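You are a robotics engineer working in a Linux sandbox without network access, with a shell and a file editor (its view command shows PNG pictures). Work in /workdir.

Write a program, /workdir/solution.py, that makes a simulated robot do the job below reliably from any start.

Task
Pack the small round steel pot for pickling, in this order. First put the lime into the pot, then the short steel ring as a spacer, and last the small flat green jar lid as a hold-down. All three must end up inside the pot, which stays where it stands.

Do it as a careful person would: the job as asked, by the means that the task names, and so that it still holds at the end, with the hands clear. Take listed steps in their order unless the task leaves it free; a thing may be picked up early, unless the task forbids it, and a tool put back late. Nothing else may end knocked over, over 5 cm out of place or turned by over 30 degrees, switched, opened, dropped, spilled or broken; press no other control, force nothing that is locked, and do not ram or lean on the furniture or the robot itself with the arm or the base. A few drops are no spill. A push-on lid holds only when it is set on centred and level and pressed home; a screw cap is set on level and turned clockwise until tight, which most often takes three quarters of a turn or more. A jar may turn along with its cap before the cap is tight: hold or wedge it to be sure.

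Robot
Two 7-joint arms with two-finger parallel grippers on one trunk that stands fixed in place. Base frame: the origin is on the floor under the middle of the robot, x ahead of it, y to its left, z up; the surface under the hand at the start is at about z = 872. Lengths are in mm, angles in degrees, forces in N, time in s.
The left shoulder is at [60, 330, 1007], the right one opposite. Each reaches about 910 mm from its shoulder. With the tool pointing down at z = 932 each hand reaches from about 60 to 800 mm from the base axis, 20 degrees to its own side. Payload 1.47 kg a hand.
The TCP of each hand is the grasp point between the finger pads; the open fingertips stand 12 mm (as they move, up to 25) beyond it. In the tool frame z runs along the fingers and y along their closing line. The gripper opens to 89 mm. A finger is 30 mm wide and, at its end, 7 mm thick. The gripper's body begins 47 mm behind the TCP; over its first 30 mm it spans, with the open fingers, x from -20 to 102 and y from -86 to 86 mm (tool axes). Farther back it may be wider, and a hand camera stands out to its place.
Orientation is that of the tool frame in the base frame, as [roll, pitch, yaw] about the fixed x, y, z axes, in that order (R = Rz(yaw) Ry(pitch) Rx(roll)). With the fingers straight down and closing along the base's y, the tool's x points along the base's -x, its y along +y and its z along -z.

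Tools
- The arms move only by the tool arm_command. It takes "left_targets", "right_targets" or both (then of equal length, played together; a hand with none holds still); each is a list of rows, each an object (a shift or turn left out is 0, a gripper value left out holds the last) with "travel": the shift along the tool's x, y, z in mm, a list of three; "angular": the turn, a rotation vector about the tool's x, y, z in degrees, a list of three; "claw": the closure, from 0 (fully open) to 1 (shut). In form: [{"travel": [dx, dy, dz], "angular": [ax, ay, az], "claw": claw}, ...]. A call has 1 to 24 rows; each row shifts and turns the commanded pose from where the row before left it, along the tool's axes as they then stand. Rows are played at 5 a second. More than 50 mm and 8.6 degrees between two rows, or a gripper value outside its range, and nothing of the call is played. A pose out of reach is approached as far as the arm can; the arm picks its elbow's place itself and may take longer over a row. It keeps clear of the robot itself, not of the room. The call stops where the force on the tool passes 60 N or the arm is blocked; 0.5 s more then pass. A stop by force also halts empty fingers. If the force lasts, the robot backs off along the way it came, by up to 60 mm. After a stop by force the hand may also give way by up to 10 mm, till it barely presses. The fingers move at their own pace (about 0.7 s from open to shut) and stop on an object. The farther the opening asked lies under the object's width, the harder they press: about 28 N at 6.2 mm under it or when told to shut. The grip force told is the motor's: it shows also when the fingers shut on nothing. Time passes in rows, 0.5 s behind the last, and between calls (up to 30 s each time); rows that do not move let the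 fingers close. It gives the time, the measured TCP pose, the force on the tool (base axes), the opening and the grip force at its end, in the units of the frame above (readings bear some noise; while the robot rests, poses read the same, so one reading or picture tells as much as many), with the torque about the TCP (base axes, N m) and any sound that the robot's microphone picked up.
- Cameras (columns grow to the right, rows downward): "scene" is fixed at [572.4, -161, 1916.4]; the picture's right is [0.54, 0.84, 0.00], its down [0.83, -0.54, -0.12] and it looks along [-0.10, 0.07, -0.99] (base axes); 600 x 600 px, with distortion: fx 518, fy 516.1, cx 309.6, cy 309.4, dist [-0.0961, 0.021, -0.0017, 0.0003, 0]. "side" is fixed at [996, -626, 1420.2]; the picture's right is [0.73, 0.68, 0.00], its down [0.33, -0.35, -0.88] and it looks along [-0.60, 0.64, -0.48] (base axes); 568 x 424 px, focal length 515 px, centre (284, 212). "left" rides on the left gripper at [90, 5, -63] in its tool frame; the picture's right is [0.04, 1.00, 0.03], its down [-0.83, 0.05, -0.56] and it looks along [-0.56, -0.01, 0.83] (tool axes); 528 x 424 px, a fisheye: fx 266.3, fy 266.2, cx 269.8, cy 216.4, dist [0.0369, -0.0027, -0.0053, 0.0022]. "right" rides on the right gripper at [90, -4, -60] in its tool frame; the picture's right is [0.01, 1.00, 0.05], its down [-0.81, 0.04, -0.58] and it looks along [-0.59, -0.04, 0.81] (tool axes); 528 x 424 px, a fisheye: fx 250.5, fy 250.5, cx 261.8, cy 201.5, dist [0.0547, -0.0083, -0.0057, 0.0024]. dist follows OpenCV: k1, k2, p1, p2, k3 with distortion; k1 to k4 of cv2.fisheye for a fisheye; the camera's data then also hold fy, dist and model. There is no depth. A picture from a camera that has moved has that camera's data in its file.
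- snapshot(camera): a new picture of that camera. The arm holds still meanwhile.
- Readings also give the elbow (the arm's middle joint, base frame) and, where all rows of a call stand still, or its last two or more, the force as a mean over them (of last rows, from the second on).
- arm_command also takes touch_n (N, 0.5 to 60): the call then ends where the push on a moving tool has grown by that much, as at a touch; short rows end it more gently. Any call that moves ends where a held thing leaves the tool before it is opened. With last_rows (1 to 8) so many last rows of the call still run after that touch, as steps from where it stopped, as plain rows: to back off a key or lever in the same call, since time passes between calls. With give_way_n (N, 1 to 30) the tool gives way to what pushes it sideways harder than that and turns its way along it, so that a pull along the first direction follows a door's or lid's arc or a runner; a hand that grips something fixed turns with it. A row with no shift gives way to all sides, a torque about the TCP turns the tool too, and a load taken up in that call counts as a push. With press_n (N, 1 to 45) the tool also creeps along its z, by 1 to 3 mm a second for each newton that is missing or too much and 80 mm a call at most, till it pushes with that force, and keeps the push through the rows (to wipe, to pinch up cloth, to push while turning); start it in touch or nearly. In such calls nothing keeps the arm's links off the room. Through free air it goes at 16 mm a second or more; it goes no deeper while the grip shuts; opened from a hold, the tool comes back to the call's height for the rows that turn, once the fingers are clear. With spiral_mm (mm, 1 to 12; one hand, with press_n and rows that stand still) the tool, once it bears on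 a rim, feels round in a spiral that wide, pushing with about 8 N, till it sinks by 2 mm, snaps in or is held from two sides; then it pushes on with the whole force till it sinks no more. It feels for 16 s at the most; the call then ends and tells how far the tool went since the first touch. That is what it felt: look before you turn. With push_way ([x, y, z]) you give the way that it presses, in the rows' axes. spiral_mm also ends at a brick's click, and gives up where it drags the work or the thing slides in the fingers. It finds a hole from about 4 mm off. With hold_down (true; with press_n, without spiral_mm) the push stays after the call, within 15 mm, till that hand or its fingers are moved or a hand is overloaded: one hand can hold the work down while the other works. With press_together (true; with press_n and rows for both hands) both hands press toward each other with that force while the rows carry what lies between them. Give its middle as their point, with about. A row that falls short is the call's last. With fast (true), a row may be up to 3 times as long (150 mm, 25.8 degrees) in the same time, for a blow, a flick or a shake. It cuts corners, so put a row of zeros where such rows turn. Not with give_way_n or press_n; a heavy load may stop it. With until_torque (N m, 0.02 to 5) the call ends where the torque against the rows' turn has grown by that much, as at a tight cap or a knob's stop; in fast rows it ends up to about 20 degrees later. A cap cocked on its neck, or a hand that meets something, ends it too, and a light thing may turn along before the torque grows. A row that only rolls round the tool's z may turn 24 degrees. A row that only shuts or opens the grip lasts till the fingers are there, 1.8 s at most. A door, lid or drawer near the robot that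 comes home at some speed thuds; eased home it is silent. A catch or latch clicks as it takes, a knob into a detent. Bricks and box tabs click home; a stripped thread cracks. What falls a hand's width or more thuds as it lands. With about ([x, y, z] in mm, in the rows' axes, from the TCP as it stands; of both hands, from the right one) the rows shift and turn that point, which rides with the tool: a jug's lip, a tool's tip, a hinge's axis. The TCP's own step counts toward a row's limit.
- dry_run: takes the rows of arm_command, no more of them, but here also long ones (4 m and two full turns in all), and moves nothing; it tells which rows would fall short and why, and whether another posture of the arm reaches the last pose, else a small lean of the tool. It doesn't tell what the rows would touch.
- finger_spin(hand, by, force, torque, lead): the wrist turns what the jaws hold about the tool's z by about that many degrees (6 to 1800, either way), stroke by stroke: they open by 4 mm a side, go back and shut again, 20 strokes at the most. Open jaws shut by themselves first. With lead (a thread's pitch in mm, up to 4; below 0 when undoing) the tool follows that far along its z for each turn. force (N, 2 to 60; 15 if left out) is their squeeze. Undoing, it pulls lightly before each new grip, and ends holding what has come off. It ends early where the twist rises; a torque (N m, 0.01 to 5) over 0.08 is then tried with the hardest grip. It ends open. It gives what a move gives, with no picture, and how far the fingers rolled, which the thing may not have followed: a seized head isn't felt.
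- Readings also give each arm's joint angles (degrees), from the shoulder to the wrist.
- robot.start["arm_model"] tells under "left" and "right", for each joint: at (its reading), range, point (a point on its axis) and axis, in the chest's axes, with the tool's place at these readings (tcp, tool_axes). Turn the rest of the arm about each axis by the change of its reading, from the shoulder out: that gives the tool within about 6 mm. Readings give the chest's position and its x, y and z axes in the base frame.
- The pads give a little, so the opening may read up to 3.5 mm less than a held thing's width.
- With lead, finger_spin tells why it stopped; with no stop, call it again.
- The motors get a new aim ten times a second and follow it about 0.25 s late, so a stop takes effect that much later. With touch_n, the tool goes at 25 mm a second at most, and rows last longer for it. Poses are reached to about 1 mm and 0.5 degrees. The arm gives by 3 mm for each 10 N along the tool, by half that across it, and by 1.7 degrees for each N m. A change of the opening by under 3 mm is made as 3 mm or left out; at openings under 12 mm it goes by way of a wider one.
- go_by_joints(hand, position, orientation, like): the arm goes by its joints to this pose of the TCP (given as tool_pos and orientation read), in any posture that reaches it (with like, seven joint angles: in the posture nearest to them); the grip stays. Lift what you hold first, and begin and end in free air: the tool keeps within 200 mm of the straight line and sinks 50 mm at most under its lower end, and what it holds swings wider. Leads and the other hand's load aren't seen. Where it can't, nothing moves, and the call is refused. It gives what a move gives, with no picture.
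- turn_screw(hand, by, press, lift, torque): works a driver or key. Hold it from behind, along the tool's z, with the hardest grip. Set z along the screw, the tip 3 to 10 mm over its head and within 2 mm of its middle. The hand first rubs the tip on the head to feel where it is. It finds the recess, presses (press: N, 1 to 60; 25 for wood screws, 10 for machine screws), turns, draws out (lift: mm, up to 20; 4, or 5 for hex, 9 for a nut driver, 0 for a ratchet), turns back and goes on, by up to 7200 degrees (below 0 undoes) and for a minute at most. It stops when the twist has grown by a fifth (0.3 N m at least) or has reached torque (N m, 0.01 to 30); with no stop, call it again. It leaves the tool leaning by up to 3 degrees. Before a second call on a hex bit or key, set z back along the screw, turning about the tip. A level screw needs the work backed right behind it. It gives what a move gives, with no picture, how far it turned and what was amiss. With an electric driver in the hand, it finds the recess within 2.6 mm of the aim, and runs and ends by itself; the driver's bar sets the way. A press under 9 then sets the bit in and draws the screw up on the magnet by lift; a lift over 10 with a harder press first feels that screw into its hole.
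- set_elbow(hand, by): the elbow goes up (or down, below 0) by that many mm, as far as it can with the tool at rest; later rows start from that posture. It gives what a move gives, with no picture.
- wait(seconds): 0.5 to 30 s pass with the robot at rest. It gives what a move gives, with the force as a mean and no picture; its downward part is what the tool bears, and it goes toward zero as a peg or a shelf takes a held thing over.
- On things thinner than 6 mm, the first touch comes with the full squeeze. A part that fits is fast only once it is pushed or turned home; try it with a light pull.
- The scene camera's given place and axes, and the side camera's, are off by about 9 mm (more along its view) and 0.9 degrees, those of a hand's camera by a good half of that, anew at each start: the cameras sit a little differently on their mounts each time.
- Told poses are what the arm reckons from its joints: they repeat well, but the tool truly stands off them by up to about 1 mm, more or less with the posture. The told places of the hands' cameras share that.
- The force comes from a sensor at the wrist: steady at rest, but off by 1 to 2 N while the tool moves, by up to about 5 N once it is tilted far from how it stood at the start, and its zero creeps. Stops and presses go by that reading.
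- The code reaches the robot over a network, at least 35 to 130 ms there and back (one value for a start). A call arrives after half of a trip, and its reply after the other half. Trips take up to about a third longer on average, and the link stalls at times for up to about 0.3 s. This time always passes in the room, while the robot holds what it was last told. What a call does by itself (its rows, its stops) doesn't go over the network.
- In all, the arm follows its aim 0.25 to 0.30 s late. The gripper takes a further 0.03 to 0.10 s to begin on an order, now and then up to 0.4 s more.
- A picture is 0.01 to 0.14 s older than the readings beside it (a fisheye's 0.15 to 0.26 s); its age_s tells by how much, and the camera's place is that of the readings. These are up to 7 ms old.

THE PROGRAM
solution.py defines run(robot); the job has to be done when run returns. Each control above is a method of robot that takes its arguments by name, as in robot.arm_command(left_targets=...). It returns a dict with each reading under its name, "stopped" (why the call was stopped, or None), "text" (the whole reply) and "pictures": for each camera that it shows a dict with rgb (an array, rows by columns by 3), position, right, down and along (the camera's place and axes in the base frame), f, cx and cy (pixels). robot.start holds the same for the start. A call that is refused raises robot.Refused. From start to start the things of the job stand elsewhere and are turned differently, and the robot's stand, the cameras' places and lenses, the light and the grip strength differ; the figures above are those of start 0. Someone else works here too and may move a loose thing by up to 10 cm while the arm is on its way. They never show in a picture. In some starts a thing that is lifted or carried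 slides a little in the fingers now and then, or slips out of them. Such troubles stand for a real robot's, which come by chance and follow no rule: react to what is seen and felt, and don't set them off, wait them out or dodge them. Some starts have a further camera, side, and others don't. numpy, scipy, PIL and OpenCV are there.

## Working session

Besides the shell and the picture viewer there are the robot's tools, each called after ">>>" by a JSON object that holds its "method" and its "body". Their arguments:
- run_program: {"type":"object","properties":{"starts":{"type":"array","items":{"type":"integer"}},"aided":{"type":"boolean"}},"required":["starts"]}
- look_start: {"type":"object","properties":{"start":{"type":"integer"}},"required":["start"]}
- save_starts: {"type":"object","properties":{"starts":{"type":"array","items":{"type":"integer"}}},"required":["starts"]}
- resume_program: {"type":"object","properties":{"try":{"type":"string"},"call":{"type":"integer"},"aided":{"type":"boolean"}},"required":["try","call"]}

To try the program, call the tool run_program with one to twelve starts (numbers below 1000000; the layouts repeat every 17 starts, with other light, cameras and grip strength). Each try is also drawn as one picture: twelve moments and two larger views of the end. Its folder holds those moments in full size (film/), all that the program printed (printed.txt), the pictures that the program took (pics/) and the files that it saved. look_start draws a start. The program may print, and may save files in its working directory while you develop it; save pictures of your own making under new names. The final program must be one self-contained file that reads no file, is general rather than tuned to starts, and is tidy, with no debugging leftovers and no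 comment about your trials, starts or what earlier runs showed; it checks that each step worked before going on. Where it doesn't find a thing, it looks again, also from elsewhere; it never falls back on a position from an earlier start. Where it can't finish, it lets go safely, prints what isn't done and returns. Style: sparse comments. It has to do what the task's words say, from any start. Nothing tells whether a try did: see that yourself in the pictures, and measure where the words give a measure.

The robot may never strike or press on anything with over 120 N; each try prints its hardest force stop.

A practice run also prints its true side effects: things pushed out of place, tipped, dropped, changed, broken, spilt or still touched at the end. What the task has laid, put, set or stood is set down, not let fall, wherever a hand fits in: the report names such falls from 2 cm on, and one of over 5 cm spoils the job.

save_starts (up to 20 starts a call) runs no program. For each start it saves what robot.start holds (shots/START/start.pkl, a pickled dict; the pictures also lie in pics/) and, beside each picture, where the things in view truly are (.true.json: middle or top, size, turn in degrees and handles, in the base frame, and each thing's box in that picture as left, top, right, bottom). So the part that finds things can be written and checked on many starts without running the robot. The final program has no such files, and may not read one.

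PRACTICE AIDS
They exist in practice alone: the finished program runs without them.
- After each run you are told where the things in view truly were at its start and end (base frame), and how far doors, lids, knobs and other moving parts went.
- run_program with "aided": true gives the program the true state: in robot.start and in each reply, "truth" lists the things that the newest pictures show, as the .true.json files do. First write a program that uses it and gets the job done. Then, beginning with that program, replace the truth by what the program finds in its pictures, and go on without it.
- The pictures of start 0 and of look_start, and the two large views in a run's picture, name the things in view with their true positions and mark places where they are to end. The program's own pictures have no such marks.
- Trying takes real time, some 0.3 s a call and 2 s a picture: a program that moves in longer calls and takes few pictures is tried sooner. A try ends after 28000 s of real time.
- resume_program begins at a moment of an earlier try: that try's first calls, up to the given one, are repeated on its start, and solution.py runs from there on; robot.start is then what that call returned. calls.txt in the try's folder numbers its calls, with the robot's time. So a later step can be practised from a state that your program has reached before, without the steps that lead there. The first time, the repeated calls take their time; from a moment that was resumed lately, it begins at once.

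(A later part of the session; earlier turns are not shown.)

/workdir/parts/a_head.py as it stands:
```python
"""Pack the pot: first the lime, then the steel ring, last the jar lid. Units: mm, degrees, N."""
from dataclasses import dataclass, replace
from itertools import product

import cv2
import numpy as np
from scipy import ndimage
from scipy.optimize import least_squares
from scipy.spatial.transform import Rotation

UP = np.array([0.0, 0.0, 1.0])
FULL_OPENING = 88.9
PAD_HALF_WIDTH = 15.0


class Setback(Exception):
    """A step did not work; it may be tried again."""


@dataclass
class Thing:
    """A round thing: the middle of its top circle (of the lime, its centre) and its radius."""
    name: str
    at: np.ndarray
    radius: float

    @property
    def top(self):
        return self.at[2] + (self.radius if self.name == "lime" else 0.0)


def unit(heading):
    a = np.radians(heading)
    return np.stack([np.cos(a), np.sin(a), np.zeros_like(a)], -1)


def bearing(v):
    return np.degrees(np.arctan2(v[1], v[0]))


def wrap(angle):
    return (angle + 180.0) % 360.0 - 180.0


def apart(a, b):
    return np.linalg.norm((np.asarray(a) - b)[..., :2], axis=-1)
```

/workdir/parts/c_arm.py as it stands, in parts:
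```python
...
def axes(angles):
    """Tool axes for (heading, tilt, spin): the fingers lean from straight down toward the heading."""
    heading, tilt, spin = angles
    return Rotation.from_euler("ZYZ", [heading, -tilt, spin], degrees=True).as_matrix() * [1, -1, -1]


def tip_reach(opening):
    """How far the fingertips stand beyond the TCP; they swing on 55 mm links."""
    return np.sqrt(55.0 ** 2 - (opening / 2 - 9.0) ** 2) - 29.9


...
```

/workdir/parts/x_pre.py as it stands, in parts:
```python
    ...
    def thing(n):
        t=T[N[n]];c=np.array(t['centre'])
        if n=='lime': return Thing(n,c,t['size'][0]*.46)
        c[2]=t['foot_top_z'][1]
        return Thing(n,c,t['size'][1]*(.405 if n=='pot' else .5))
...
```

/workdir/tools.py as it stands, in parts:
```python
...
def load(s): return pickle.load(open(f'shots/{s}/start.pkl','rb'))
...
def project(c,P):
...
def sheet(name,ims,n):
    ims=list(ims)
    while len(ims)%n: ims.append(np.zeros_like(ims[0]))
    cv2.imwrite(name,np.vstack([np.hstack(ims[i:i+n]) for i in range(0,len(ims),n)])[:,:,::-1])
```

>>> {"method": "run_program", "body": {"starts": [7,1,2,3,4,5,11,14,16,24], "aided": true}}

```text
start 7: the program ran to its end; ended at 93 s after 55 calls; force stops 0; side effects: lime broken; picture: runs/011_start7/film.png
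truly, at the start (base frame, mm): lime middle [582.0, -302.0, 999.0], turned 93.0 degrees; steel grease pot middle [608.0, -67.0, 1024.0], turned -36.0 degrees; biscuit ring middle [481.0, 119.0, 993.0], turned 135.0 degrees; jar lid middle [924.0, -148.0, 983.0], turned 93.0 degrees; dishwasher start button middle [398.0, -258.0, 849.0], slid to -0.0 (shut 0.0, open 2.0); dishwasher program dial middle [409.0, 42.0, 856.0], turned to 0.0 degrees (shut 0.0, open 240.0)
truly, at the end (base frame, mm): lime middle [584.0, -300.0, 999.0], turned 93.0 degrees; steel grease pot middle [608.0, -67.0, 1024.0], turned -36.0 degrees; biscuit ring middle [481.0, 119.0, 993.0], turned 135.0 degrees; jar lid middle [924.0, -148.0, 983.0], turned 93.0 degrees; dishwasher start button middle [398.0, -258.0, 849.0], slid to -0.0 (shut 0.0, open 2.0); soap pump middle [610.0, 406.0, 1155.0], slid to -0.0 (shut 0.0, open 17.0); mug middle [629.0, -590.0, 777.0], turned 29.0 degrees; hand soap dispenser middle [598.0, 405.0, 1050.0], turned 113.0 degrees; dishwasher program dial middle [409.0, 42.0, 856.0], turned to 0.0 degrees (shut 0.0, open 240.0)
truly, parts that move: dishwasher start button slides from 0 (shut) to 2 (open) mm: -0 at the start, -0 to -0 on the way, -0 at the end; dishwasher program dial turns from 0 (shut) to 240 (open) degrees: 0 at the start, 0 to 0 on the way, 0 at the end; soap pump slides from 0 (shut) to 17 (open) mm: -0 at the start, -0 to -0 on the way, -0 at the end; disposal button slides from 0 (shut) to 5 (open) mm: -0 at the start, -0 to -0 on the way, -0 at the end
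[(54.3, 54.4, 1.5), (51.2, 53.6, 4.3), (48.2, 52.6, 9.9), (45.1, 51.5, 14.1), (42.1, 49.7, 15.4), (39.0, 47.9, 21.9)] 47.5 22.5

start 1: the program ran to its end; ended at 93 s after 52 calls; force stops 0; side effects: none; picture: runs/011_start1/film.png
truly, at the start (base frame, mm): lime middle [468.0, -15.0, 892.0], turned 165.0 degrees; steel grease pot middle [711.0, -115.0, 914.0], turned 161.0 degrees; biscuit ring middle [422.0, 127.0, 887.0], turned -173.0 degrees; jar lid middle [819.0, -118.0, 877.0], turned 90.0 degrees; soap pump middle [551.0, 383.0, 1030.0], slid to -0.0 (shut 0.0, open 15.0); hand soap dispenser middle [547.0, 393.0, 937.0], turned 43.0 degrees
truly, at the end (base frame, mm): lime middle [468.0, -14.0, 892.0], turned 166.0 degrees; steel grease pot middle [711.0, -115.0, 914.0], turned 161.0 degrees; biscuit ring middle [422.0, 127.0, 887.0], turned -173.0 degrees; jar lid middle [819.0, -118.0, 877.0], turned 90.0 degrees; dishwasher program dial middle [374.0, 75.0, 765.0], turned to 0.0 degrees (shut 0.0, open 240.0); soap pump middle [551.0, 383.0, 1030.0], slid to -0.0 (shut 0.0, open 15.0); hand soap dispenser middle [547.0, 393.0, 937.0], turned 43.0 degrees; waffle maker plug middle [516.0, 672.0, 954.0], turned 84.0 degrees
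truly, parts that move: soap pump slides from 0 (shut) to 15 (open) mm: -0 at the start, -0 to -0 on the way, -0 at the end; disposal button slides from 0 (shut) to 5 (open) mm: -0 at the start, -0 to -0 on the way, -0 at the end; dishwasher program dial turns from 0 (shut) to 240 (open) degrees: 0 at the start, 0 to 0 on the way, 0 at the end; salad spinner crank turns from 0 (shut) to 360 (open) degrees: -0 at the start, -0 to -0 on the way, -0 at the end; salad spinner basket turns from 0 (shut) to 360 (open) degrees: -0 at the start, -0 to -0 on the way, -0 at the end
[(47.4, 49.2, 5.6), (44.4, 48.4, 13.8), (41.3, 48.0, 20.8)] 48.0 20.8

start 2: the program ran to its end; ended at 90 s after 53 calls; force stops 0; side effects: none; picture: runs/011_start2/film.png
truly, at the start (base frame, mm): lime middle [791.0, 84.0, 1005.0], turned -147.0 degrees; steel grease pot middle [595.0, 110.0, 1030.0], turned -92.0 degrees; biscuit ring middle [478.0, 224.0, 999.0], turned 112.0 degrees; jar lid middle [914.0, 148.0, 989.0], turned 78.0 degrees
truly, at the end (base frame, mm): lime middle [790.0, 84.0, 1005.0], turned -146.0 degrees; steel grease pot middle [595.0, 110.0, 1030.0], turned -92.0 degrees; biscuit ring middle [478.0, 224.0, 999.0], turned 112.0 degrees; jar lid middle [914.0, 148.0, 989.0], turned 78.0 degrees; disposal button middle [1027.0, -182.0, 992.0], slid to -0.0 (shut 0.0, open 5.0)
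truly, parts that move: soap pump slides from 0 (shut) to 17 (open) mm: -0 at the start, -0 to -0 on the way, -0 at the end; dishwasher program dial turns from 0 (shut) to 240 (open) degrees: 0 at the start, 0 to 0 on the way, 0 at the end; disposal button slides from 0 (shut) to 5 (open) mm: -0 at the start, -0 to -0 on the way, -0 at the end
[(53.7, 55.8, 2.9), (50.7, 54.7, 8.2), (47.6, 54.4, 11.2), (44.6, 54.1, 18.9)] 53.7 19.4

start 3: the program ran to its end; ended at 87 s after 53 calls; force stops 0; side effects: none; picture: runs/011_start3/film.png
truly, at the start (base frame, mm): lime middle [580.0, 32.0, 881.0], turned -51.0 degrees; steel grease pot middle [608.0, -97.0, 903.0], turned 90.0 degrees; biscuit ring middle [478.0, 167.0, 876.0], turned -176.0 degrees; jar lid middle [780.0, -37.0, 867.0], turned 75.0 degrees; soap pump middle [427.0, 481.0, 1016.0], slid to -0.0 (shut 0.0, open 15.0); hand soap dispenser middle [419.0, 487.0, 925.0], turned 76.0 degrees
truly, at the end (base frame, mm): lime middle [580.0, 35.0, 881.0], turned -52.0 degrees; steel grease pot middle [608.0, -97.0, 903.0], turned 90.0 degrees; biscuit ring middle [478.0, 167.0, 876.0], turned -176.0 degrees; jar lid middle [780.0, -37.0, 867.0], turned 75.0 degrees; soap pump middle [427.0, 481.0, 1016.0], slid to -0.0 (shut 0.0, open 15.0); hand soap dispenser middle [419.0, 487.0, 925.0], turned 76.0 degrees; batter jug middle [682.0, 389.0, 921.0], turned 53.0 degrees; waffle maker plug middle [376.0, 692.0, 941.0], turned 91.0 degrees
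truly, parts that move: soap pump slides from 0 (shut) to 15 (open) mm: -0 at the start, -0 to -0 on the way, -0 at the end; disposal button slides from 0 (shut) to 5 (open) mm: -0 at the start, -0 to -0 on the way, -0 at the end; salad spinner crank turns from 0 (shut) to 360 (open) degrees: 0 at the start, 0 to 0 on the way, 0 at the end; salad spinner basket turns from 0 (shut) to 360 (open) degrees: -0 at the start, -0 to -0 on the way, -0 at the end
[(46.4, 46.8, 1.6), (43.3, 45.2, 9.0), (40.3, 44.4, 15.7), (37.2, 43.2, 23.3)] 42.8 22.6

start 4: the program ran to its end; ended at 82 s after 53 calls; force stops 0; side effects: none; picture: runs/011_start4/film.png
truly, at the start (base frame, mm): lime middle [469.0, -4.0, 891.0], turned 122.0 degrees; steel grease pot middle [543.0, -235.0, 912.0], turned -40.0 degrees; biscuit ring middle [545.0, -115.0, 885.0], turned 52.0 degrees; jar lid middle [696.0, -146.0, 876.0], turned 87.0 degrees; soap pump middle [498.0, 324.0, 1027.0], slid to -0.0 (shut 0.0, open 15.0); hand soap dispenser middle [496.0, 334.0, 935.0], turned 30.0 degrees; batter jug middle [646.0, 318.0, 929.0], turned 46.0 degrees
truly, at the end (base frame, mm): lime middle [470.0, -4.0, 891.0], turned 121.0 degrees; steel grease pot middle [543.0, -235.0, 912.0], turned -40.0 degrees; biscuit ring middle [545.0, -115.0, 885.0], turned 52.0 degrees; jar lid middle [696.0, -146.0, 876.0], turned 87.0 degrees; soap pump middle [498.0, 324.0, 1027.0], slid to -0.0 (shut 0.0, open 15.0); hand soap dispenser middle [496.0, 334.0, 935.0], turned 30.0 degrees; batter jug middle [646.0, 318.0, 929.0], turned 46.0 degrees; waffle maker plug middle [382.0, 622.0, 951.0], turned 85.0 degrees; waffle maker cord middle [454.0, 592.0, 882.0]; waffle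 maker lid middle [628.0, 494.0, 957.0], turned to -0.0 degrees (shut 0.0, open 100.0)
truly, parts that move: soap pump slides from 0 (shut) to 15 (open) mm: -0 at the start, -0 to -0 on the way, -0 at the end; waffle maker lid turns from 0 (shut) to 100 (open) degrees: -0 at the start, -0 to -0 on the way, -0 at the end; disposal button slides from 0 (shut) to 5 (open) mm: -0 at the start, -0 to -0 on the way, -0 at the end; salad spinner crank turns from 0 (shut) to 360 (open) degrees: 0 at the start, 0 to 0 on the way, 0 at the end; salad spinner basket turns from 0 (shut) to 360 (open) degrees: -0 at the start, -0 to -0 on the way, -0 at the end
[(43.9, 45.6, 5.8), (40.8, 44.8, 13.0), (37.8, 44.1, 23.6)] 44.1 23.0

start 5: the program ran to its end; ended at 87 s after 52 calls; force stops 0; side effects: none; picture: runs/011_start5/film.png
truly, at the start (base frame, mm): lime middle [385.0, -123.0, 906.0], turned 146.0 degrees; steel grease pot middle [574.0, -69.0, 928.0], turned 129.0 degrees; biscuit ring middle [430.0, 57.0, 900.0], turned 90.0 degrees; jar lid middle [800.0, -109.0, 891.0], turned 105.0 degrees; soap pump middle [415.0, 364.0, 1046.0], slid to -0.0 (shut 0.0, open 16.0); hand soap dispenser middle [406.0, 358.0, 951.0], turned 141.0 degrees
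truly, at the end (base frame, mm): lime middle [385.0, -123.0, 906.0], turned 146.0 degrees; steel grease pot middle [574.0, -69.0, 928.0], turned 129.0 degrees; biscuit ring middle [430.0, 57.0, 900.0], turned 90.0 degrees; jar lid middle [800.0, -109.0, 891.0], turned 105.0 degrees; soap pump middle [415.0, 364.0, 1046.0], slid to -0.0 (shut 0.0, open 16.0); hand soap dispenser middle [406.0, 358.0, 951.0], turned 141.0 degrees; waffle maker plug middle [325.0, 618.0, 968.0], turned 96.0 degrees; waffle maker cord middle [404.0, 603.0, 898.0]; waffle maker lid middle [600.0, 541.0, 975.0], turned to -0.0 degrees (shut 0.0, open 100.0)
truly, parts that move: soap pump slides from 0 (shut) to 16 (open) mm: -0 at the start, -0 to -0 on the way, -0 at the end; waffle maker lid turns from 0 (shut) to 100 (open) degrees: -0 at the start, -0 to -0 on the way, -0 at the end; disposal button slides from 0 (shut) to 5 (open) mm: -0 at the start, -0 to -0 on the way, -0 at the end
[(48.0, 50.0, 3.8), (44.9, 49.0, 13.0), (41.9, 48.3, 17.0)] 48.3 17.4

start 11: the program ran to its end; ended at 88 s after 52 calls; force stops 0; side effects: none; picture: runs/011_start11/film.png
truly, at the start (base frame, mm): lime middle [555.0, 47.0, 875.0], turned 83.0 degrees; steel grease pot middle [579.0, -61.0, 897.0], turned -90.0 degrees; biscuit ring middle [418.0, 113.0, 870.0], turned 47.0 degrees; jar lid middle [847.0, 0.0, 861.0], turned 88.0 degrees; dishwasher program dial middle [397.0, 191.0, 752.0], turned to 0.0 degrees (shut 0.0, open 240.0)
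truly, at the end (base frame, mm): lime middle [556.0, 45.0, 875.0], turned 81.0 degrees; steel grease pot middle [579.0, -61.0, 897.0], turned -90.0 degrees; biscuit ring middle [418.0, 113.0, 870.0], turned 47.0 degrees; jar lid middle [847.0, 0.0, 861.0], turned 88.0 degrees; dishwasher program dial middle [397.0, 191.0, 752.0], turned to 0.0 degrees (shut 0.0, open 240.0); soap pump middle [634.0, 554.0, 1009.0], slid to -0.0 (shut 0.0, open 15.0)
truly, parts that move: dishwasher program dial turns from 0 (shut) to 240 (open) degrees: 0 at the start, 0 to 0 on the way, 0 at the end; soap pump slides from 0 (shut) to 15 (open) mm: -0 at the start, -0 to -0 on the way, -0 at the end; disposal button slides from 0 (shut) to 5 (open) mm: -0 at the start, -0 to -0 on the way, -0 at the end
[(45.9, 48.9, 4.9), (42.8, 48.0, 11.5), (39.8, 47.6, 16.9), (36.7, 47.2, 26.1)] 47.2 25.4

start 14: the program ran to its end; ended at 91 s after 54 calls; force stops 0; side effects: none; picture: runs/011_start14/film.png
truly, at the start (base frame, mm): lime middle [695.0, -489.0, 1006.0], turned 137.0 degrees; steel grease pot middle [798.0, -335.0, 1031.0], turned 16.0 degrees; biscuit ring middle [859.0, -221.0, 1000.0], turned -172.0 degrees; jar lid middle [931.0, -300.0, 989.0], turned 90.0 degrees; soap pump middle [644.0, 324.0, 1159.0], slid to -0.0 (shut 0.0, open 17.0); dishwasher program dial middle [422.0, -94.0, 864.0], turned to 0.0 degrees (shut 0.0, open 240.0)
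truly, at the end (base frame, mm): lime middle [696.0, -487.0, 1006.0], turned 139.0 degrees; steel grease pot middle [798.0, -335.0, 1031.0], turned 16.0 degrees; biscuit ring middle [859.0, -221.0, 1000.0], turned -172.0 degrees; jar lid middle [931.0, -300.0, 989.0], turned 90.0 degrees; disposal button middle [978.0, -648.0, 993.0], slid to -0.0 (shut 0.0, open 5.0); soap pump middle [644.0, 324.0, 1159.0], slid to -0.0 (shut 0.0, open 17.0); mug middle [625.0, -763.0, 786.0], turned 114.0 degrees; sink stopper middle [820.0, -746.0, 754.0], turned 73.0 degrees
truly, parts that move: soap pump slides from 0 (shut) to 17 (open) mm: -0 at the start, -0 to -0 on the way, -0 at the end; dishwasher program dial turns from 0 (shut) to 240 (open) degrees: 0 at the start, 0 to 0 on the way, 0 at the end; disposal button slides from 0 (shut) to 5 (open) mm: -0 at the start, -0 to -0 on the way, -0 at the end
[(50.7, 52.4, 2.8), (47.6, 50.8, 11.3), (44.6, 50.8, 16.0), (41.5, 50.0, 25.2)] 50.0 25.0

start 16: the program ran to its end; ended at 92 s after 54 calls; force stops 0; side effects: none; picture: runs/011_start16/film.png
truly, at the start (base frame, mm): lime middle [528.0, -226.0, 978.0], turned -158.0 degrees; steel grease pot middle [732.0, -30.0, 1002.0], turned 88.0 degrees; biscuit ring middle [759.0, 83.0, 972.0], turned 113.0 degrees; jar lid middle [890.0, -34.0, 962.0], turned 89.0 degrees; soap pump middle [547.0, 491.0, 1129.0], slid to -0.0 (shut 0.0, open 17.0); dishwasher program dial middle [373.0, 134.0, 838.0], turned to 0.0 degrees (shut 0.0, open 240.0); hand soap dispenser middle [536.0, 496.0, 1027.0], turned 84.0 degrees
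truly, at the end (base frame, mm): lime middle [527.0, -227.0, 978.0], turned -160.0 degrees; steel grease pot middle [732.0, -30.0, 1002.0], turned 88.0 degrees; biscuit ring middle [759.0, 83.0, 972.0], turned 113.0 degrees; jar lid middle [890.0, -34.0, 962.0], turned 89.0 degrees; soap pump middle [547.0, 491.0, 1129.0], slid to -0.0 (shut 0.0, open 17.0); hand soap dispenser middle [536.0, 496.0, 1027.0], turned 84.0 degrees; mug middle [537.0, -540.0, 763.0], turned 93.0 degrees; dishwasher program dial middle [373.0, 134.0, 838.0], turned to 0.0 degrees (shut 0.0, open 240.0)
truly, parts that move: soap pump slides from 0 (shut) to 17 (open) mm: -0 at the start, -0 to -0 on the way, -0 at the end; dishwasher program dial turns from 0 (shut) to 240 (open) degrees: 0 at the start, 0 to 0 on the way, 0 at the end; disposal button slides from 0 (shut) to 5 (open) mm: -0 at the start, -0 to -0 on the way, -0 at the end
[(49.6, 51.6, 2.9), (46.6, 50.5, 8.0), (43.5, 49.7, 11.8), (40.5, 48.3, 19.0)] 48.3 18.8

start 24: the program ran to its end; ended at 89 s after 54 calls; force stops 0; side effects: none; picture: runs/011_start24/film.png
truly, at the start (base frame, mm): lime middle [584.0, -297.0, 999.0], turned 93.0 degrees; steel grease pot middle [608.0, -67.0, 1024.0], turned -36.0 degrees; biscuit ring middle [481.0, 119.0, 993.0], turned 135.0 degrees; jar lid middle [924.0, -149.0, 983.0], turned 93.0 degrees; dishwasher start button middle [398.0, -258.0, 849.0], slid to -0.0 (shut 0.0, open 2.0); dishwasher program dial middle [409.0, 42.0, 856.0], turned to 0.0 degrees (shut 0.0, open 240.0)
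truly, at the end (base frame, mm): lime middle [583.0, -298.0, 999.0], turned 93.0 degrees; steel grease pot middle [608.0, -67.0, 1024.0], turned -36.0 degrees; biscuit ring middle [481.0, 119.0, 993.0], turned 135.0 degrees; jar lid middle [924.0, -149.0, 983.0], turned 93.0 degrees; dishwasher start button middle [398.0, -258.0, 849.0], slid to -0.0 (shut 0.0, open 2.0); soap pump middle [610.0, 406.0, 1155.0], slid to -0.0 (shut 0.0, open 17.0); mug middle [629.0, -590.0, 777.0], turned 29.0 degrees; hand soap dispenser middle [598.0, 405.0, 1050.0], turned 113.0 degrees; dishwasher program dial middle [409.0, 42.0, 856.0], turned to 0.0 degrees (shut 0.0, open 240.0)
truly, parts that move: dishwasher start button slides from 0 (shut) to 2 (open) mm: -0 at the start, -0 to -0 on the way, -0 at the end; dishwasher program dial turns from 0 (shut) to 240 (open) degrees: 0 at the start, 0 to 0 on the way, 0 at the end; soap pump slides from 0 (shut) to 17 (open) mm: -0 at the start, -0 to -0 on the way, -0 at the end; disposal button slides from 0 (shut) to 5 (open) mm: -0 at the start, -0 to -0 on the way, -0 at the end
[(51.2, 53.6, 3.7), (48.2, 52.6, 7.5), (45.1, 51.8, 11.6), (42.1, 51.1, 19.0)] 51.1 18.9
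```

```bash
cd /workdir; cat > t.py <<'E'
from tools import *
ims=[]
for r in ('011_start7','011_start2','011_start4'):
    S=pickle.load(open(f'runs/{r}/shots.pkl','rb'));s=S[5];p,R,o=s['arm'];c=s['pic']
    print(R.T@(c['position']-p),o)
    for sg in (-1,1):
        u=project(c,p+R@[0,sg*48,-8]).round();k=5
        M=np.array([[k,0,250-k*u[0]],[0,k,350-k*u[1]]],float);im=cv2.warpAffine(c['rgb'],M,(500,700),flags=cv2.INTER_CUBIC)
        im=(255*(im/255.)**.6).astype('u1')
        for x in (-15,15):
            for y in (44.45,51.45):
                for z in (12.1,-20):
                    v=project(c,p+R@[x,sg*y,z]);cv2.circle(im,tuple((M@[*v,1]).astype(int).tolist()),3,(255,0,0),-1)
        ims.append(im)
sheet('v/a.png',[ims[i] for i in (0,2,4,1,3,5)],3)
E
python3 t.py
```

```text
[ 86.09529106   5.26551919 -60.25890113] 88.9
[ 90.66341464  -1.08843949 -62.94092901] 88.7
[ 94.87395935  -0.66826845 -65.20901207] 88.7
```

View /workdir/v/a.png

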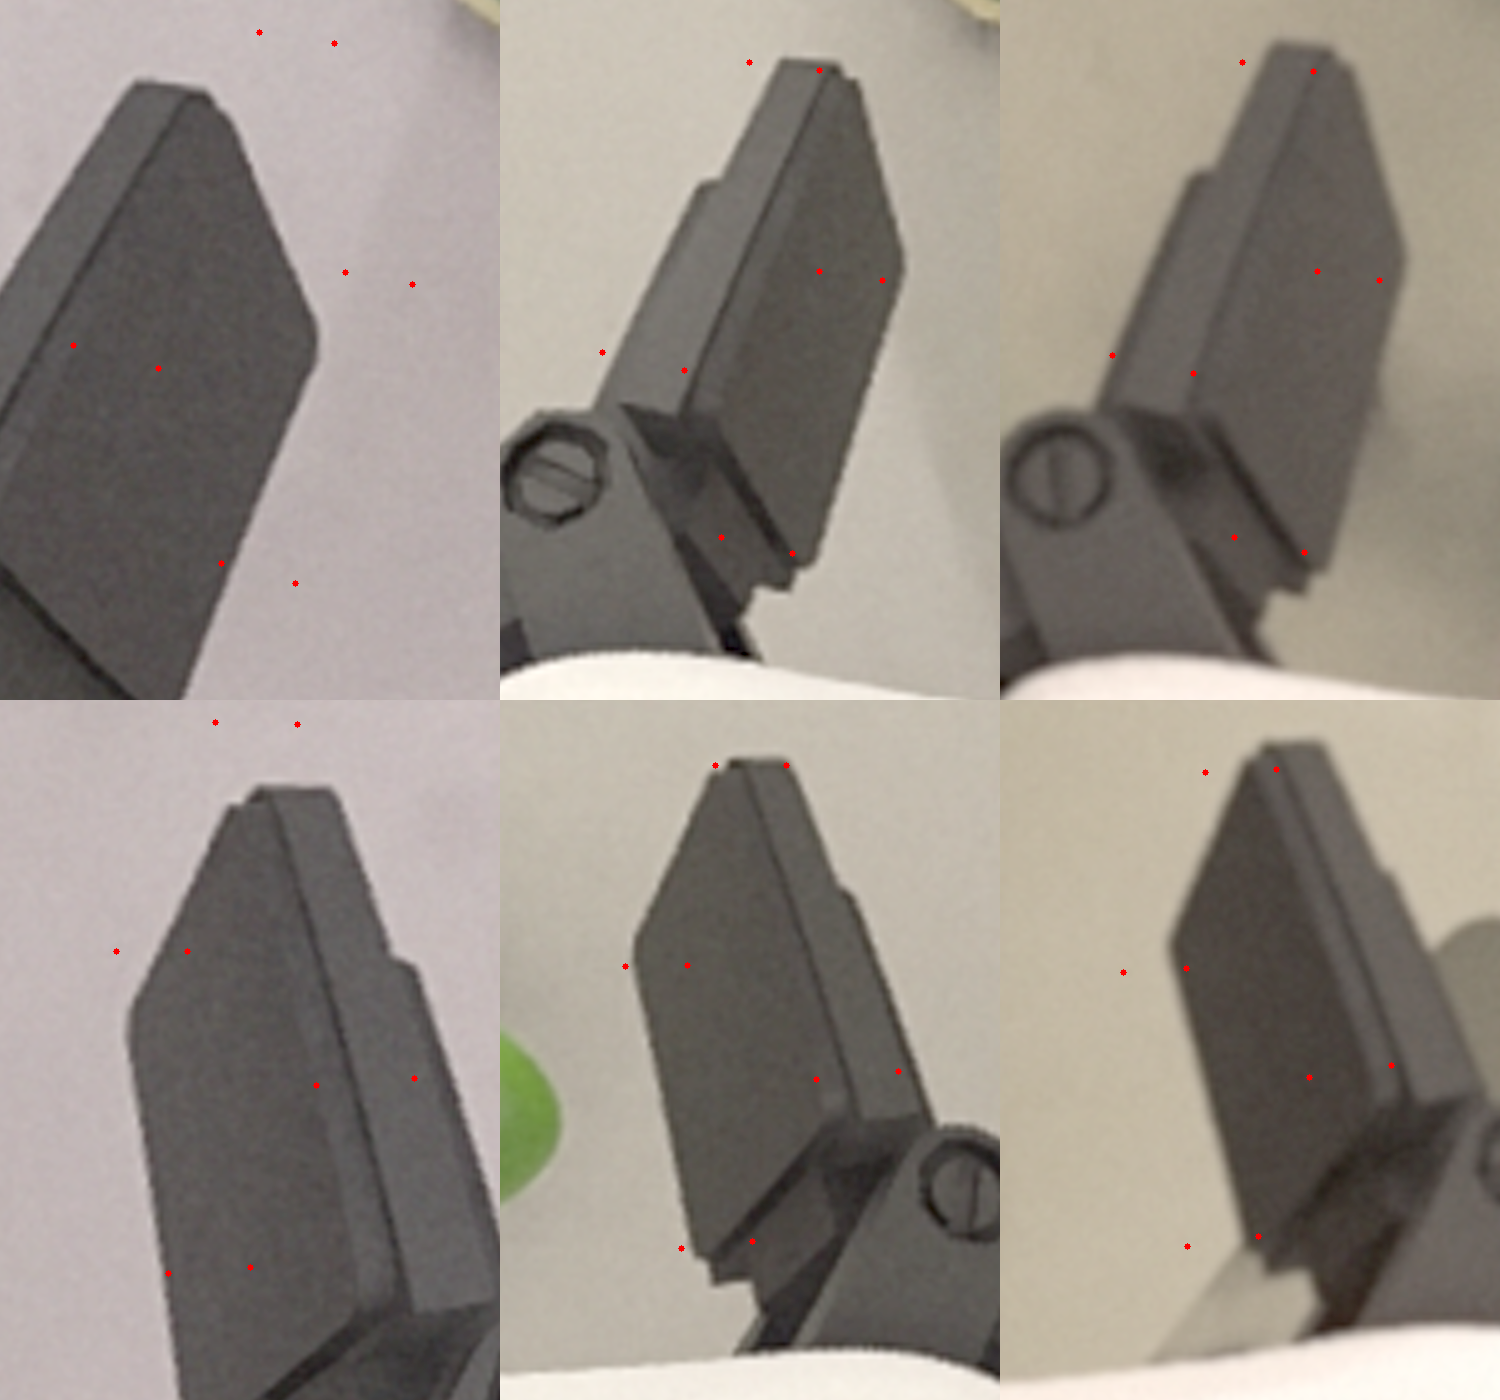

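```bash
cd /workdir; python3 -c "
from tools import *
for s in range(20):
    d=load(s)['pictures'];print([(d[c].get('model'),round(d[c]['f'])) for c in ('left','right','scene')],end=' ')
"; cat > t.py <<'E'
from tools import *
ims=[]
for r in (7,1,2,3,4,5,11,14,16,24):
    S=pickle.load(open(f'runs/011_start{r}/shots.pkl','rb'))
    for i,n in ((0,'pot'),(1,'pot'),(2,'pot'),(0,'ring'),(3,'ring'),(4,'ring'),(0,'lid'),(5,'lid'),(7,'lime')):
        s=S[i];t=s['truth'][n];c=np.array([*t['centre'][:2],t['foot_top_z'][1] if n!='lime' else t['centre'][2]])
        g=np.linspace(-1,1,150)*(65 if n=='pot' else 48);x,y=np.meshgrid(g,g)
        u=project(s['pic'],c+np.dstack([y,x,0*x])).astype('f4');ims.append(cv2.remap(s['pic']['rgb'],u[...,0],u[...,1],cv2.INTER_CUBIC))
sheet('v/a.png',ims,9)
E
python3 t.py
```

```text
[('fisheye', 266), ('fisheye', 250), ('radial', 518)] [('fisheye', 252), ('fisheye', 274), ('radial', 527)] [('fisheye', 255), ('fisheye', 272), ('radial', 621)] [('fisheye', 264), ('fisheye', 247), ('radial', 594)] [('fisheye', 264), ('fisheye', 266), ('radial', 647)] [('fisheye', 264), ('fisheye', 253), ('radial', 518)] [('fisheye', 259), ('fisheye', 250), ('radial', 490)] [('fisheye', 276), ('fisheye', 277), ('radial', 596)] [('fisheye', 272), ('fisheye', 278), ('radial', 552)] [('fisheye', 285), ('fisheye', 264), ('radial', 556)] [('fisheye', 258), ('fisheye', 274), ('radial', 472)] [('fisheye', 273), ('fisheye', 274), ('radial', 608)] [('fisheye', 282), ('fisheye', 282), ('radial', 584)] [('fisheye', 252), ('fisheye', 278), ('radial', 611)] [('fisheye', 271), ('fisheye', 279), ('radial', 542)] [('fisheye', 272), ('fisheye', 275), ('radial', 562)] [('fisheye', 288), ('fisheye', 250), ('radial', 580)] [('fisheye', 254), ('fisheye', 254), ('radial', 624)] [('fisheye',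 248), ('fisheye', 269), ('radial', 583)] [('fisheye', 255), ('fisheye', 266), ('radial', 549)] 
```

View /workdir/v/a.png

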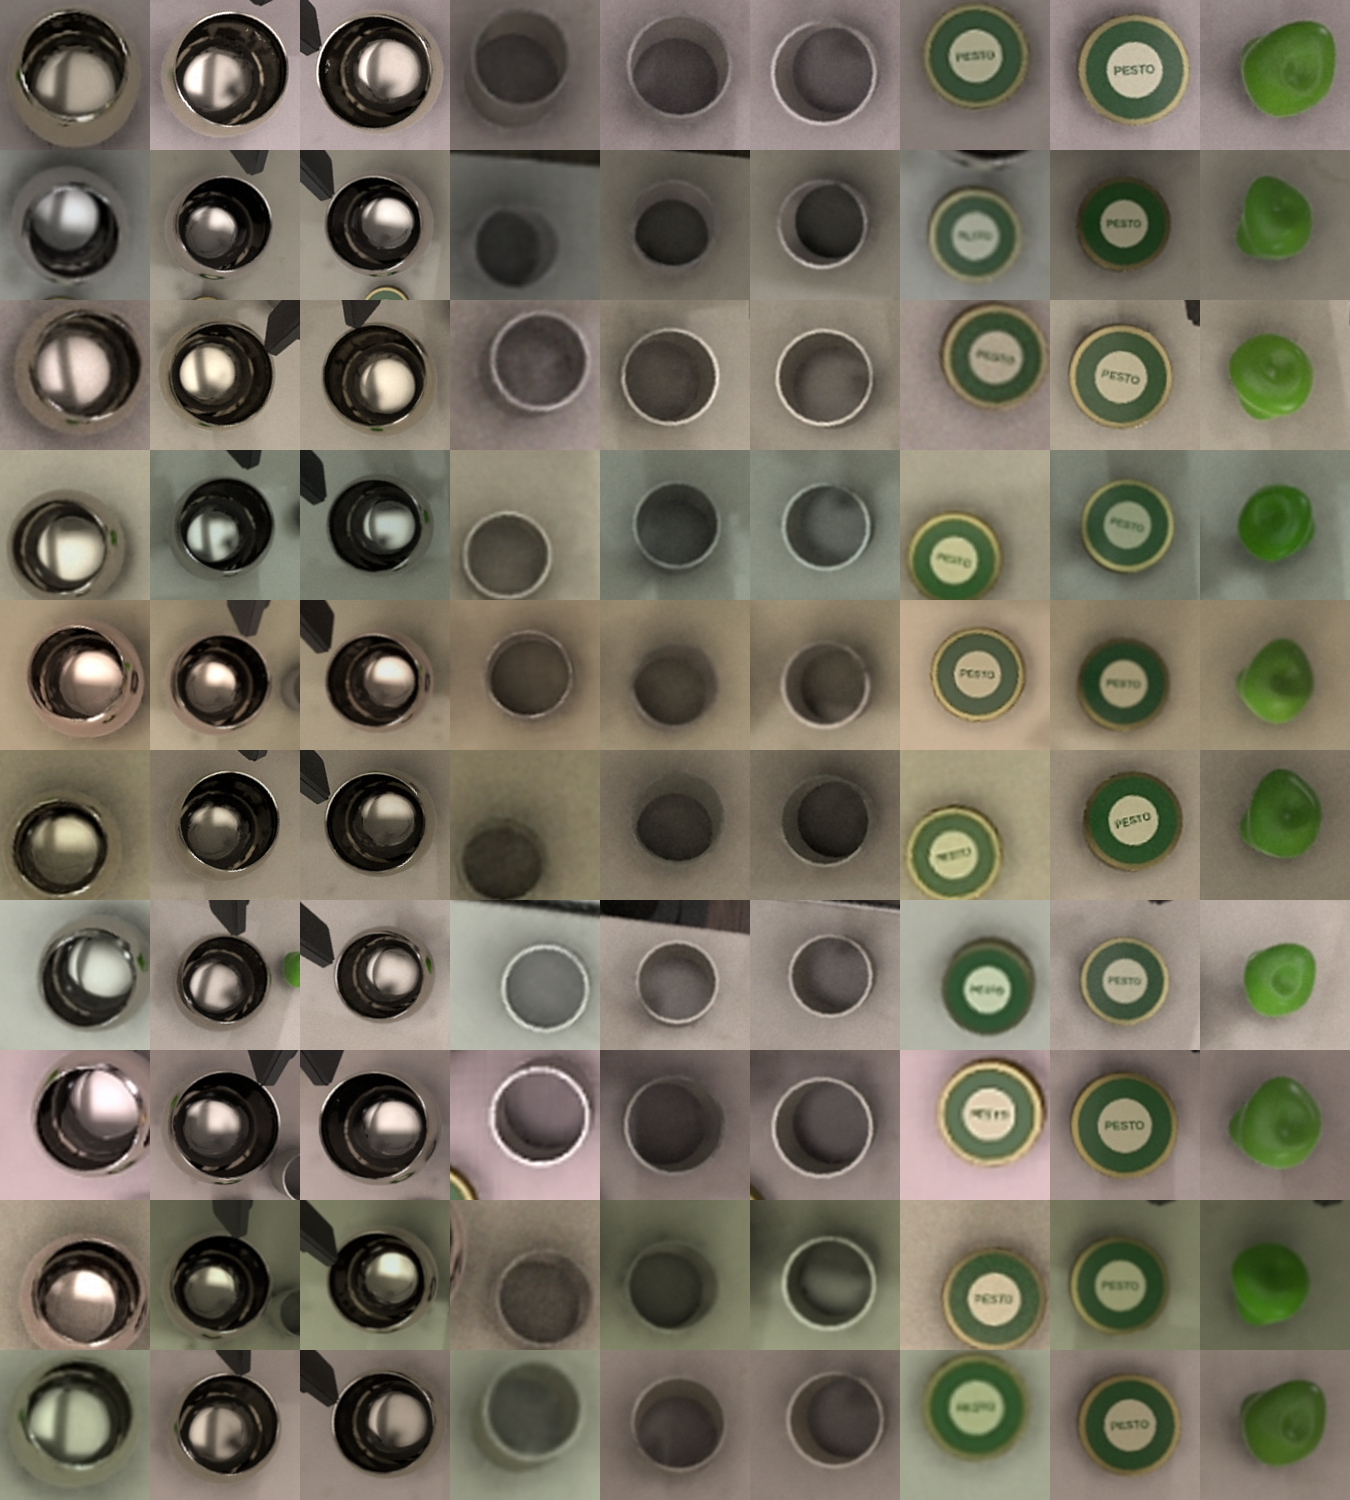

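```bash
cd /workdir; cat > parts/b_see.py <<'E'
# ---------------------------------------------------------------- seeing

@dataclass
class Kind:
    """How a thing shows: across its top circle `layer` rises outward, by about `rise` a mm or more."""
    layer: str
    rise: float
    radii: tuple
    heights: tuple
    outer: float = 1.0  # the thing's radius over that of the circle that is seen


KINDS = {"lime": Kind("plain", 0.03, (17, 32), (15, 30)),
         "pot": Kind("light", 0.08, (33, 52), (70, 110)),
         "ring": Kind("light", 0.012, (21, 35), (20, 42), outer=1.08),
         "lid": Kind("plain", 0.03, (21, 35), (3, 21), outer=1.14)}

# Straight stretches of a finger's outline as its hand's camera sees it: from, to, outward.
# x is the tool's, y counts outward from the pad and z from the fingertip.
FINGER_EDGES = [((-15, 0, -33), (-15, 0, -6), (-1, -1, 0)),
                ((-11, 0, -1.5), (11, 0, -1.5), (0, -1, 1)),
                ((15, 2.7, -0.6), (15, 5.3, -0.6), (1, 0, 1)),
                ((16, 6, -12), (16, 6, -4), (1, 1, 0))]


class View:
    """A picture with its camera, and layers that don't depend on its brightness and colour cast."""

    def __init__(self, picture):
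        self.position = np.array(picture["position"], float)
        self.axes = np.array([picture["right"], picture["down"], picture["along"]], float)
        self.focal = np.array([picture["f"], picture.get("fy", picture["f"])])
        self.centre = np.array([picture["cx"], picture["cy"]])
        self.fisheye = picture.get("model") == "fisheye"
        self.dist = picture.get("dist", np.zeros(5))
        rgb = np.asarray(picture["rgb"], np.float32)
        self.grey = rgb.mean(2)
        self.light = np.log(self.grey + 8)
        red, green, blue = np.moveaxis(np.log(cv2.GaussianBlur(rgb, (0, 0), 0.7) + 8), 2, 0)
        bright = self.grey >= np.median(self.grey)
        self.green = green - red - np.median((green - red)[bright])
        self.yellow = red - blue - np.median((red - blue)[bright])
        self.plain = -self.green

    def project(self, points):
        x, y, z = np.moveaxis((points - self.position) @ self.axes.T, -1, 0)
        k = self.dist
        if self.fisheye:
            off = np.hypot(x, y) + 1e-9
            t = np.arctan2(off, z)
            scale = t * (1 + k[0] * t ** 2 + k[1] * t ** 4 + k[2] * t ** 6 + k[3] * t ** 8) / off
            x, y, ahead = x * scale, y * scale, t < 1.05
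        else:
            x, y = x / np.maximum(z, 1), y / np.maximum(z, 1)
            rr = x * x + y * y
            scale = 1 + k[0] * rr + k[1] * rr ** 2 + k[4] * rr ** 3
            x, y, ahead = (x * scale + 2 * k[2] * x * y + k[3] * (rr + 2 * x * x),
                           y * scale + 2 * k[3] * x * y + k[2] * (rr + 2 * y * y), rr < 1.2)
        return np.where(ahead[..., None], np.stack([x, y], -1) * self.focal + self.centre, -9.0)

    def sees(self, points):
        pixels = self.project(points)
        return ((pixels > 1) & (pixels < np.array(self.grey.shape[::-1]) - 2)).all(-1)

    def sample(self, layer, points):
        columns, rows = np.moveaxis(self.project(points), -1, 0)
        return ndimage.map_coordinates(getattr(self, layer), [rows, columns], order=1, mode="nearest")

    def edges(self, layer, points, normals, span):
        """Where the layer rises most steeply along each normal, and how steeply."""
        steps = np.arange(-span, span + 0.01, 0.1)
        profiles = self.sample(layer, points[:, None] + steps[:, None] * normals[:, None])
        rise = ndimage.gaussian_filter1d(profiles, 3.5, order=1, mode="nearest") * 10
        return points + steps[rise.argmax(1), None] * normals, rise.max(1) * self.sees(points)

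    def onto(self, points, height):
        """Follow the sight lines through the points to another height."""
        sight = points - self.position
        return self.position + sight * (height - self.position[2]) / sight[..., 2:]


def level_grid(middle, half, step):
    ticks = np.arange(-(half // step), half // step + 1) * step
    return middle + np.stack(np.meshgrid(ticks, ticks, [0.0], indexing="ij"), -1)[:, :, 0]


def camera_shift(shots):
    """How far a hand's camera is off its told place (tool axes), from the outline of the fingers."""
    samples = []
    for view, pos, turn, opening in shots:
        points, normals, ways = [], [], []
        for (a, b, outward), side in product(FINGER_EDGES, ([1, 1, 1], [1, -1, 1])):
            points += list((np.linspace(a, b, 10) + [0, opening / 2, tip_reach(opening)]) * side)
            normals += [np.multiply(outward, side) / np.sqrt(2)] * 10
            ways += [np.subtract(b, a) * side] * 10
        samples.append((view, turn, pos + points @ turn.T, normals @ turn.T, ways @ turn.T))

    shifts = np.array(list(product(np.arange(-13.0, 13.1), repeat=3)))
    score = 0.0
    for view, turn, points, normals, _ in samples:
        at = points - (shifts @ turn.T)[:, None]
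        rise = view.sample("light", at + 0.8 * normals) - view.sample("light", at - 0.8 * normals)
        score = score + np.tanh(3 * rise).mean(1) / len(samples)
    if score.max() < 0.35:
        return None
    shift = shifts[score.argmax()]

    rows, wanted = [], []
    for view, turn, points, normals, ways in samples:
        seen, rise = view.edges("grey", points - turn @ shift, normals, 1.8)
        across = np.cross(seen - view.position, ways)
        across /= np.linalg.norm(across, axis=1, keepdims=True)
        clear = rise > 0.4 * np.median(rise)
        rows += list((across @ turn)[clear])
        wanted += list(((points - seen) * across).sum(1)[clear])
    return least_squares(lambda s: np.array(rows) @ s - wanted, shift, loss="cauchy", f_scale=0.25).x


def circle_scores(views, kind, grid, radii):
    """For each grid point, how well the views agree on a circle round it (up to 1), and its radius."""
    step = grid[1, 0, 0] - grid[0, 0, 0]
    slopes = np.zeros((2, *grid.shape[:2]), np.float32)
    for view in views:
        slope = np.array(np.gradient(ndimage.gaussian_filter(view.sample(kind.layer, grid), 0.8), step))
        slope *= ndimage.binary_erosion(view.sees(grid), iterations=3)
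        slopes += slope / np.sqrt((slope ** 2).sum(0) + kind.rise ** 2) / len(views)
    scores = []
    for radius in radii:
        offsets = level_grid(np.zeros(3), radius + 2 * step, step)
        length = np.linalg.norm(offsets, axis=2) + 1e-9
        weight = np.clip(1 - abs(length - radius) / step, 0, None)
        kernel = offsets * (weight / weight.sum() / length)[..., None]
        scores.append(sum(cv2.filter2D(slopes[i], -1, kernel[..., i].astype(np.float32),
                                       borderType=cv2.BORDER_CONSTANT) for i in (0, 1)))
    return np.max(scores, 0), np.asarray(radii)[np.argmax(scores, 0)]


def best_circle(views, name, near, within, heights, radii):
    """The best level circle near a place, as (score, thing)."""
    kind, best = KINDS[name], (-1.0, None)
    for height in heights:
        grid = level_grid(np.array([*near[:2], height]), within + max(radii) + 6, 1.0)
        score, radius = circle_scores(views, kind, grid, radii)
        score[apart(grid, near) > within] = -1
        i = np.unravel_index(score.argmax(), score.shape)
        if score[i] > best[0]:
            best = score[i], Thing(name, grid[i], radius[i] * kind.outer)
    return best


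def refine_circle(views, thing):
    """Fit the top circle to its edges; a single view leaves its height and radius as they are."""
    kind = KINDS[thing.name]
    normals = unit(np.arange(0, 360, 4.0))
    circle = np.array([*thing.at, thing.radius / kind.outer])
    free = 4 if len(views) > 1 else 2

    def misses(values):
        x, y, z, radius = *values, *circle[free:]
        return np.concatenate([apart(view.onto(points, z), [x, y, z]) - radius for view, points in seen])

    for span in (3.0, 1.6):
        seen = []
        for view in views:
            points, rise = view.edges(kind.layer, circle[:3] + circle[3] * normals, normals, span)
            seen.append((view, points[rise >= 0.3 * np.percentile(rise, 75)]))
        circle[:free] = least_squares(misses, circle[:free], loss="cauchy", f_scale=0.3).x
    return Thing(thing.name, circle[:3], circle[3] * kind.outer)


def green_blobs(view, grid):
    """Whole, compact green patches on the grid, as (name, points); the lid's has a pale middle."""
    step = grid[1, 0, 0] - grid[0, 0, 0]
    seen = view.sees(grid)
    green = ndimage.binary_opening((view.sample("green", grid) > 0.14) & seen)
    filled = ndimage.binary_fill_holes(green)
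    border = ~ndimage.binary_erosion(seen, iterations=2)
    labels, _ = ndimage.label(filled)
    blobs = []
    for label, box in enumerate(ndimage.find_objects(labels), 1):
        patch = labels[box] == label
        points = grid[box][patch]
        if len(points) * step ** 2 < 300 or border[box][patch].any():
            continue
        narrow, wide = 2 * np.sqrt(np.linalg.eigvalsh(np.cov(points[:, :2].T)))
        if len(points) * step ** 2 < 0.9 * np.pi * narrow * wide or wide > 1.9 * narrow:
            continue
        if green[box][patch].mean() < 0.87:
            blobs.append(("lid", points))
        elif np.median(view.sample("green", points) + view.sample("yellow", points)) > 0.5:
            blobs.append(("lime", points))
    return blobs


def blob_radius(points):
    """The radius of a ball whose shadow on a level plane these points are."""
    return 2 * np.sqrt(np.linalg.eigvalsh(np.cov(points[:, :2].T)).prod() ** 0.5)


def matched_blobs(first, second, grid, tolerance):
    """Green things that two views agree on, placed where their sight lines cross."""
    things = []
    for (name, a), (other, b) in product(green_blobs(first, grid), green_blobs(second, grid)):
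        sights = np.array([a.mean(0) - first.position, b.mean(0) - second.position])
        shares = np.linalg.lstsq(sights.T * [1, -1], second.position - first.position, rcond=None)[0]
        ends = [first.position, second.position] + shares[:, None] * sights
        radii = shares * [blob_radius(a), blob_radius(b)]
        if name == "lime":
            radii *= np.sqrt(abs(sights[:, 2]) / np.linalg.norm(sights, axis=1))
        low, high = KINDS[name].radii
        if name == other and np.linalg.norm(ends[0] - ends[1]) < tolerance and low < radii.min() \
                and radii.max() < min(high, 1.3 * radii.min()):
            things.append(Thing(name, ends.mean(0), radii.mean()))
    return things


E
cat > t.py <<'E'
import os;os.system('cat parts/a_head.py parts/b_see.py parts/c_arm.py > m.py')
from tools import *
from m import *
import time
np.set_printoptions(precision=1,suppress=True,linewidth=200,floatmode='fixed',sign=' ')
E={}
for r in (7,1,2,3,4,5,11,14,16,24):
    S=pickle.load(open(f'runs/011_start{r}/shots.pkl','rb'));t0=time.time()
    sh=camera_shift([(View(s['pic']),*s['arm']) for s in S[1:3]]);sh2=camera_shift([(View(s['pic']),*s['arm']) for s in S[5:7]])
    def V(s):
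        v=View(s['pic']);v.position+=s['arm'][1]@sh;return v
    z0=S[0]['truth']['pot']['foot_top_z'][0];o=f'{r:2} {sh} {sh2-sh}'
    for i,n in ((1,'pot'),(3,'ring'),(5,'lid'),(7,'lime')):
        t=S[i]['truth'][n];c=np.array([*t['centre'][:2],t['foot_top_z'][1] if n!='lime' else t['centre'][2]]);vs=[V(S[i]),V(S[i+1])];k=KINDS[n]
        if n=='lime': th=matched_blobs(*vs,level_grid(c,150,1),8)[0];sc=0
        else:
            sc,th=best_circle(vs,n,c+[9,9,0],50,z0+np.arange(*k.heights,3),np.arange(*k.radii));th=refine_circle(vs,th)
        E.setdefault(n,[]).append([*(th.at-c),200*th.radius/t['size'][1]]);o+=f' {sc:.2f}{np.array(E[n][-1])}'
    print(o,round(time.time()-t0))
for n in E: print(n,np.mean(E[n],0),np.std(E[n],0))
E
python3 t.py
```

```text
 7 [-5.5  2.5 11.1] [-0.6  0.0  0.6] 0.97[-0.7  0.3 -1.7 78.3] 0.99[ -0.4   0.2  -0.6 103.5] 0.93[-0.0  0.7  0.3 96.9] 0.00[-0.4  1.1  6.8 98.1] 4
 1 [-1.4  0.5  2.2] [ 0.1 -0.2 -0.1] 0.98[-0.7 -1.3 -2.2 78.0] 0.95[ -0.4  -2.2  -2.2 103.1] 0.96[-1.1 -1.4 -1.7 97.4] 0.00[-2.3 -1.9  1.1 99.6] 3
 2 [ 1.6 -1.4 -2.7] [-0.1 -0.1 -0.5] 0.95[ 0.3 -0.1 -1.7 78.5] 1.00[  1.1  -0.3  -2.6 104.4] 0.90[ 1.9 -0.0 -2.5 96.3] 0.00[ 1.1 -2.0  6.5 96.6] 3
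 3 [-2.5 -0.8  3.4] [-0.1  0.1  0.1] 0.96[-0.4  0.9 -2.0 77.9] 0.99[ -0.5   1.1  -1.6 103.9] 0.91[-0.1  1.6 -1.8 95.5] 0.00[  0.3   0.8   2.3  97.2] 4
 4 [-4.0 -3.8 -0.5] [ 0.3 -0.0 -0.1] 0.97[ 0.8  1.0 -3.4 77.8] 0.98[  1.0   1.9  -2.3 102.8] 0.93[ 0.8  2.0 -1.6 95.3] 0.00[  0.1   1.8   0.8  98.4] 3
 5 [-1.7  3.2  6.5] [-0.4  0.0 -0.6] 0.97[ 1.1 -0.1 -0.9 78.9] 0.97[  0.5   0.1  -1.2 105.5] 0.96[  0.8   0.5   1.8  97.6] 0.00[-0.1  0.7  3.5 99.3] 4
11 [ 1.1  0.9 -7.2] [ 0.0 -0.2  0.1] 0.92[ 0.0 -0.4 -3.1 78.5] 0.99[  1.2  -1.0  -2.4 103.8] 0.90[ 0.6 -0.9 -0.4 96.5] 0.00[  1.2   0.9   6.0  97.2] 4
14 [-1.6 -1.0  3.5] [ 0.1 -0.2  0.0] 0.96[ 1.2  1.0 -0.8 78.3] 0.99[  1.8   0.2  -0.5 103.6] 0.94[  1.3   0.1   0.4  96.9] 0.00[   0.7    0.3    5.2  100.5] 3
16 [  1.5  -2.8 -10.1] [-0.1  0.1  0.8] 0.95[ 1.3 -0.3 -1.8 77.7] 0.98[  1.4   1.2  -0.3 101.4] 0.89[ 1.3  0.3 -0.6 96.0] 0.00[ 0.8 -0.9  4.6 98.1] 3
24 [ 4.1  4.3 -6.4] [ 0.4  0.0  0.4] 0.95[ 0.6  1.2 -2.0 78.0] 0.99[  0.8   1.4  -2.1 103.6] 0.95[ 1.0  1.1 -2.4 96.2] 0.00[-0.0  2.3  4.7 98.2] 3
pot [ 0.4  0.2 -2.0 78.2] [ 0.7  0.8  0.8  0.4]
ring [  0.6   0.3  -1.6 103.6] [ 0.8  1.2  0.8  1.0]
lid [ 0.7  0.4 -0.8 96.5] [ 0.8  1.0  1.3  0.7]
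lime [  0.1   0.3   4.1  98.3] [ 1.0  1.4  2.1  1.1]
```

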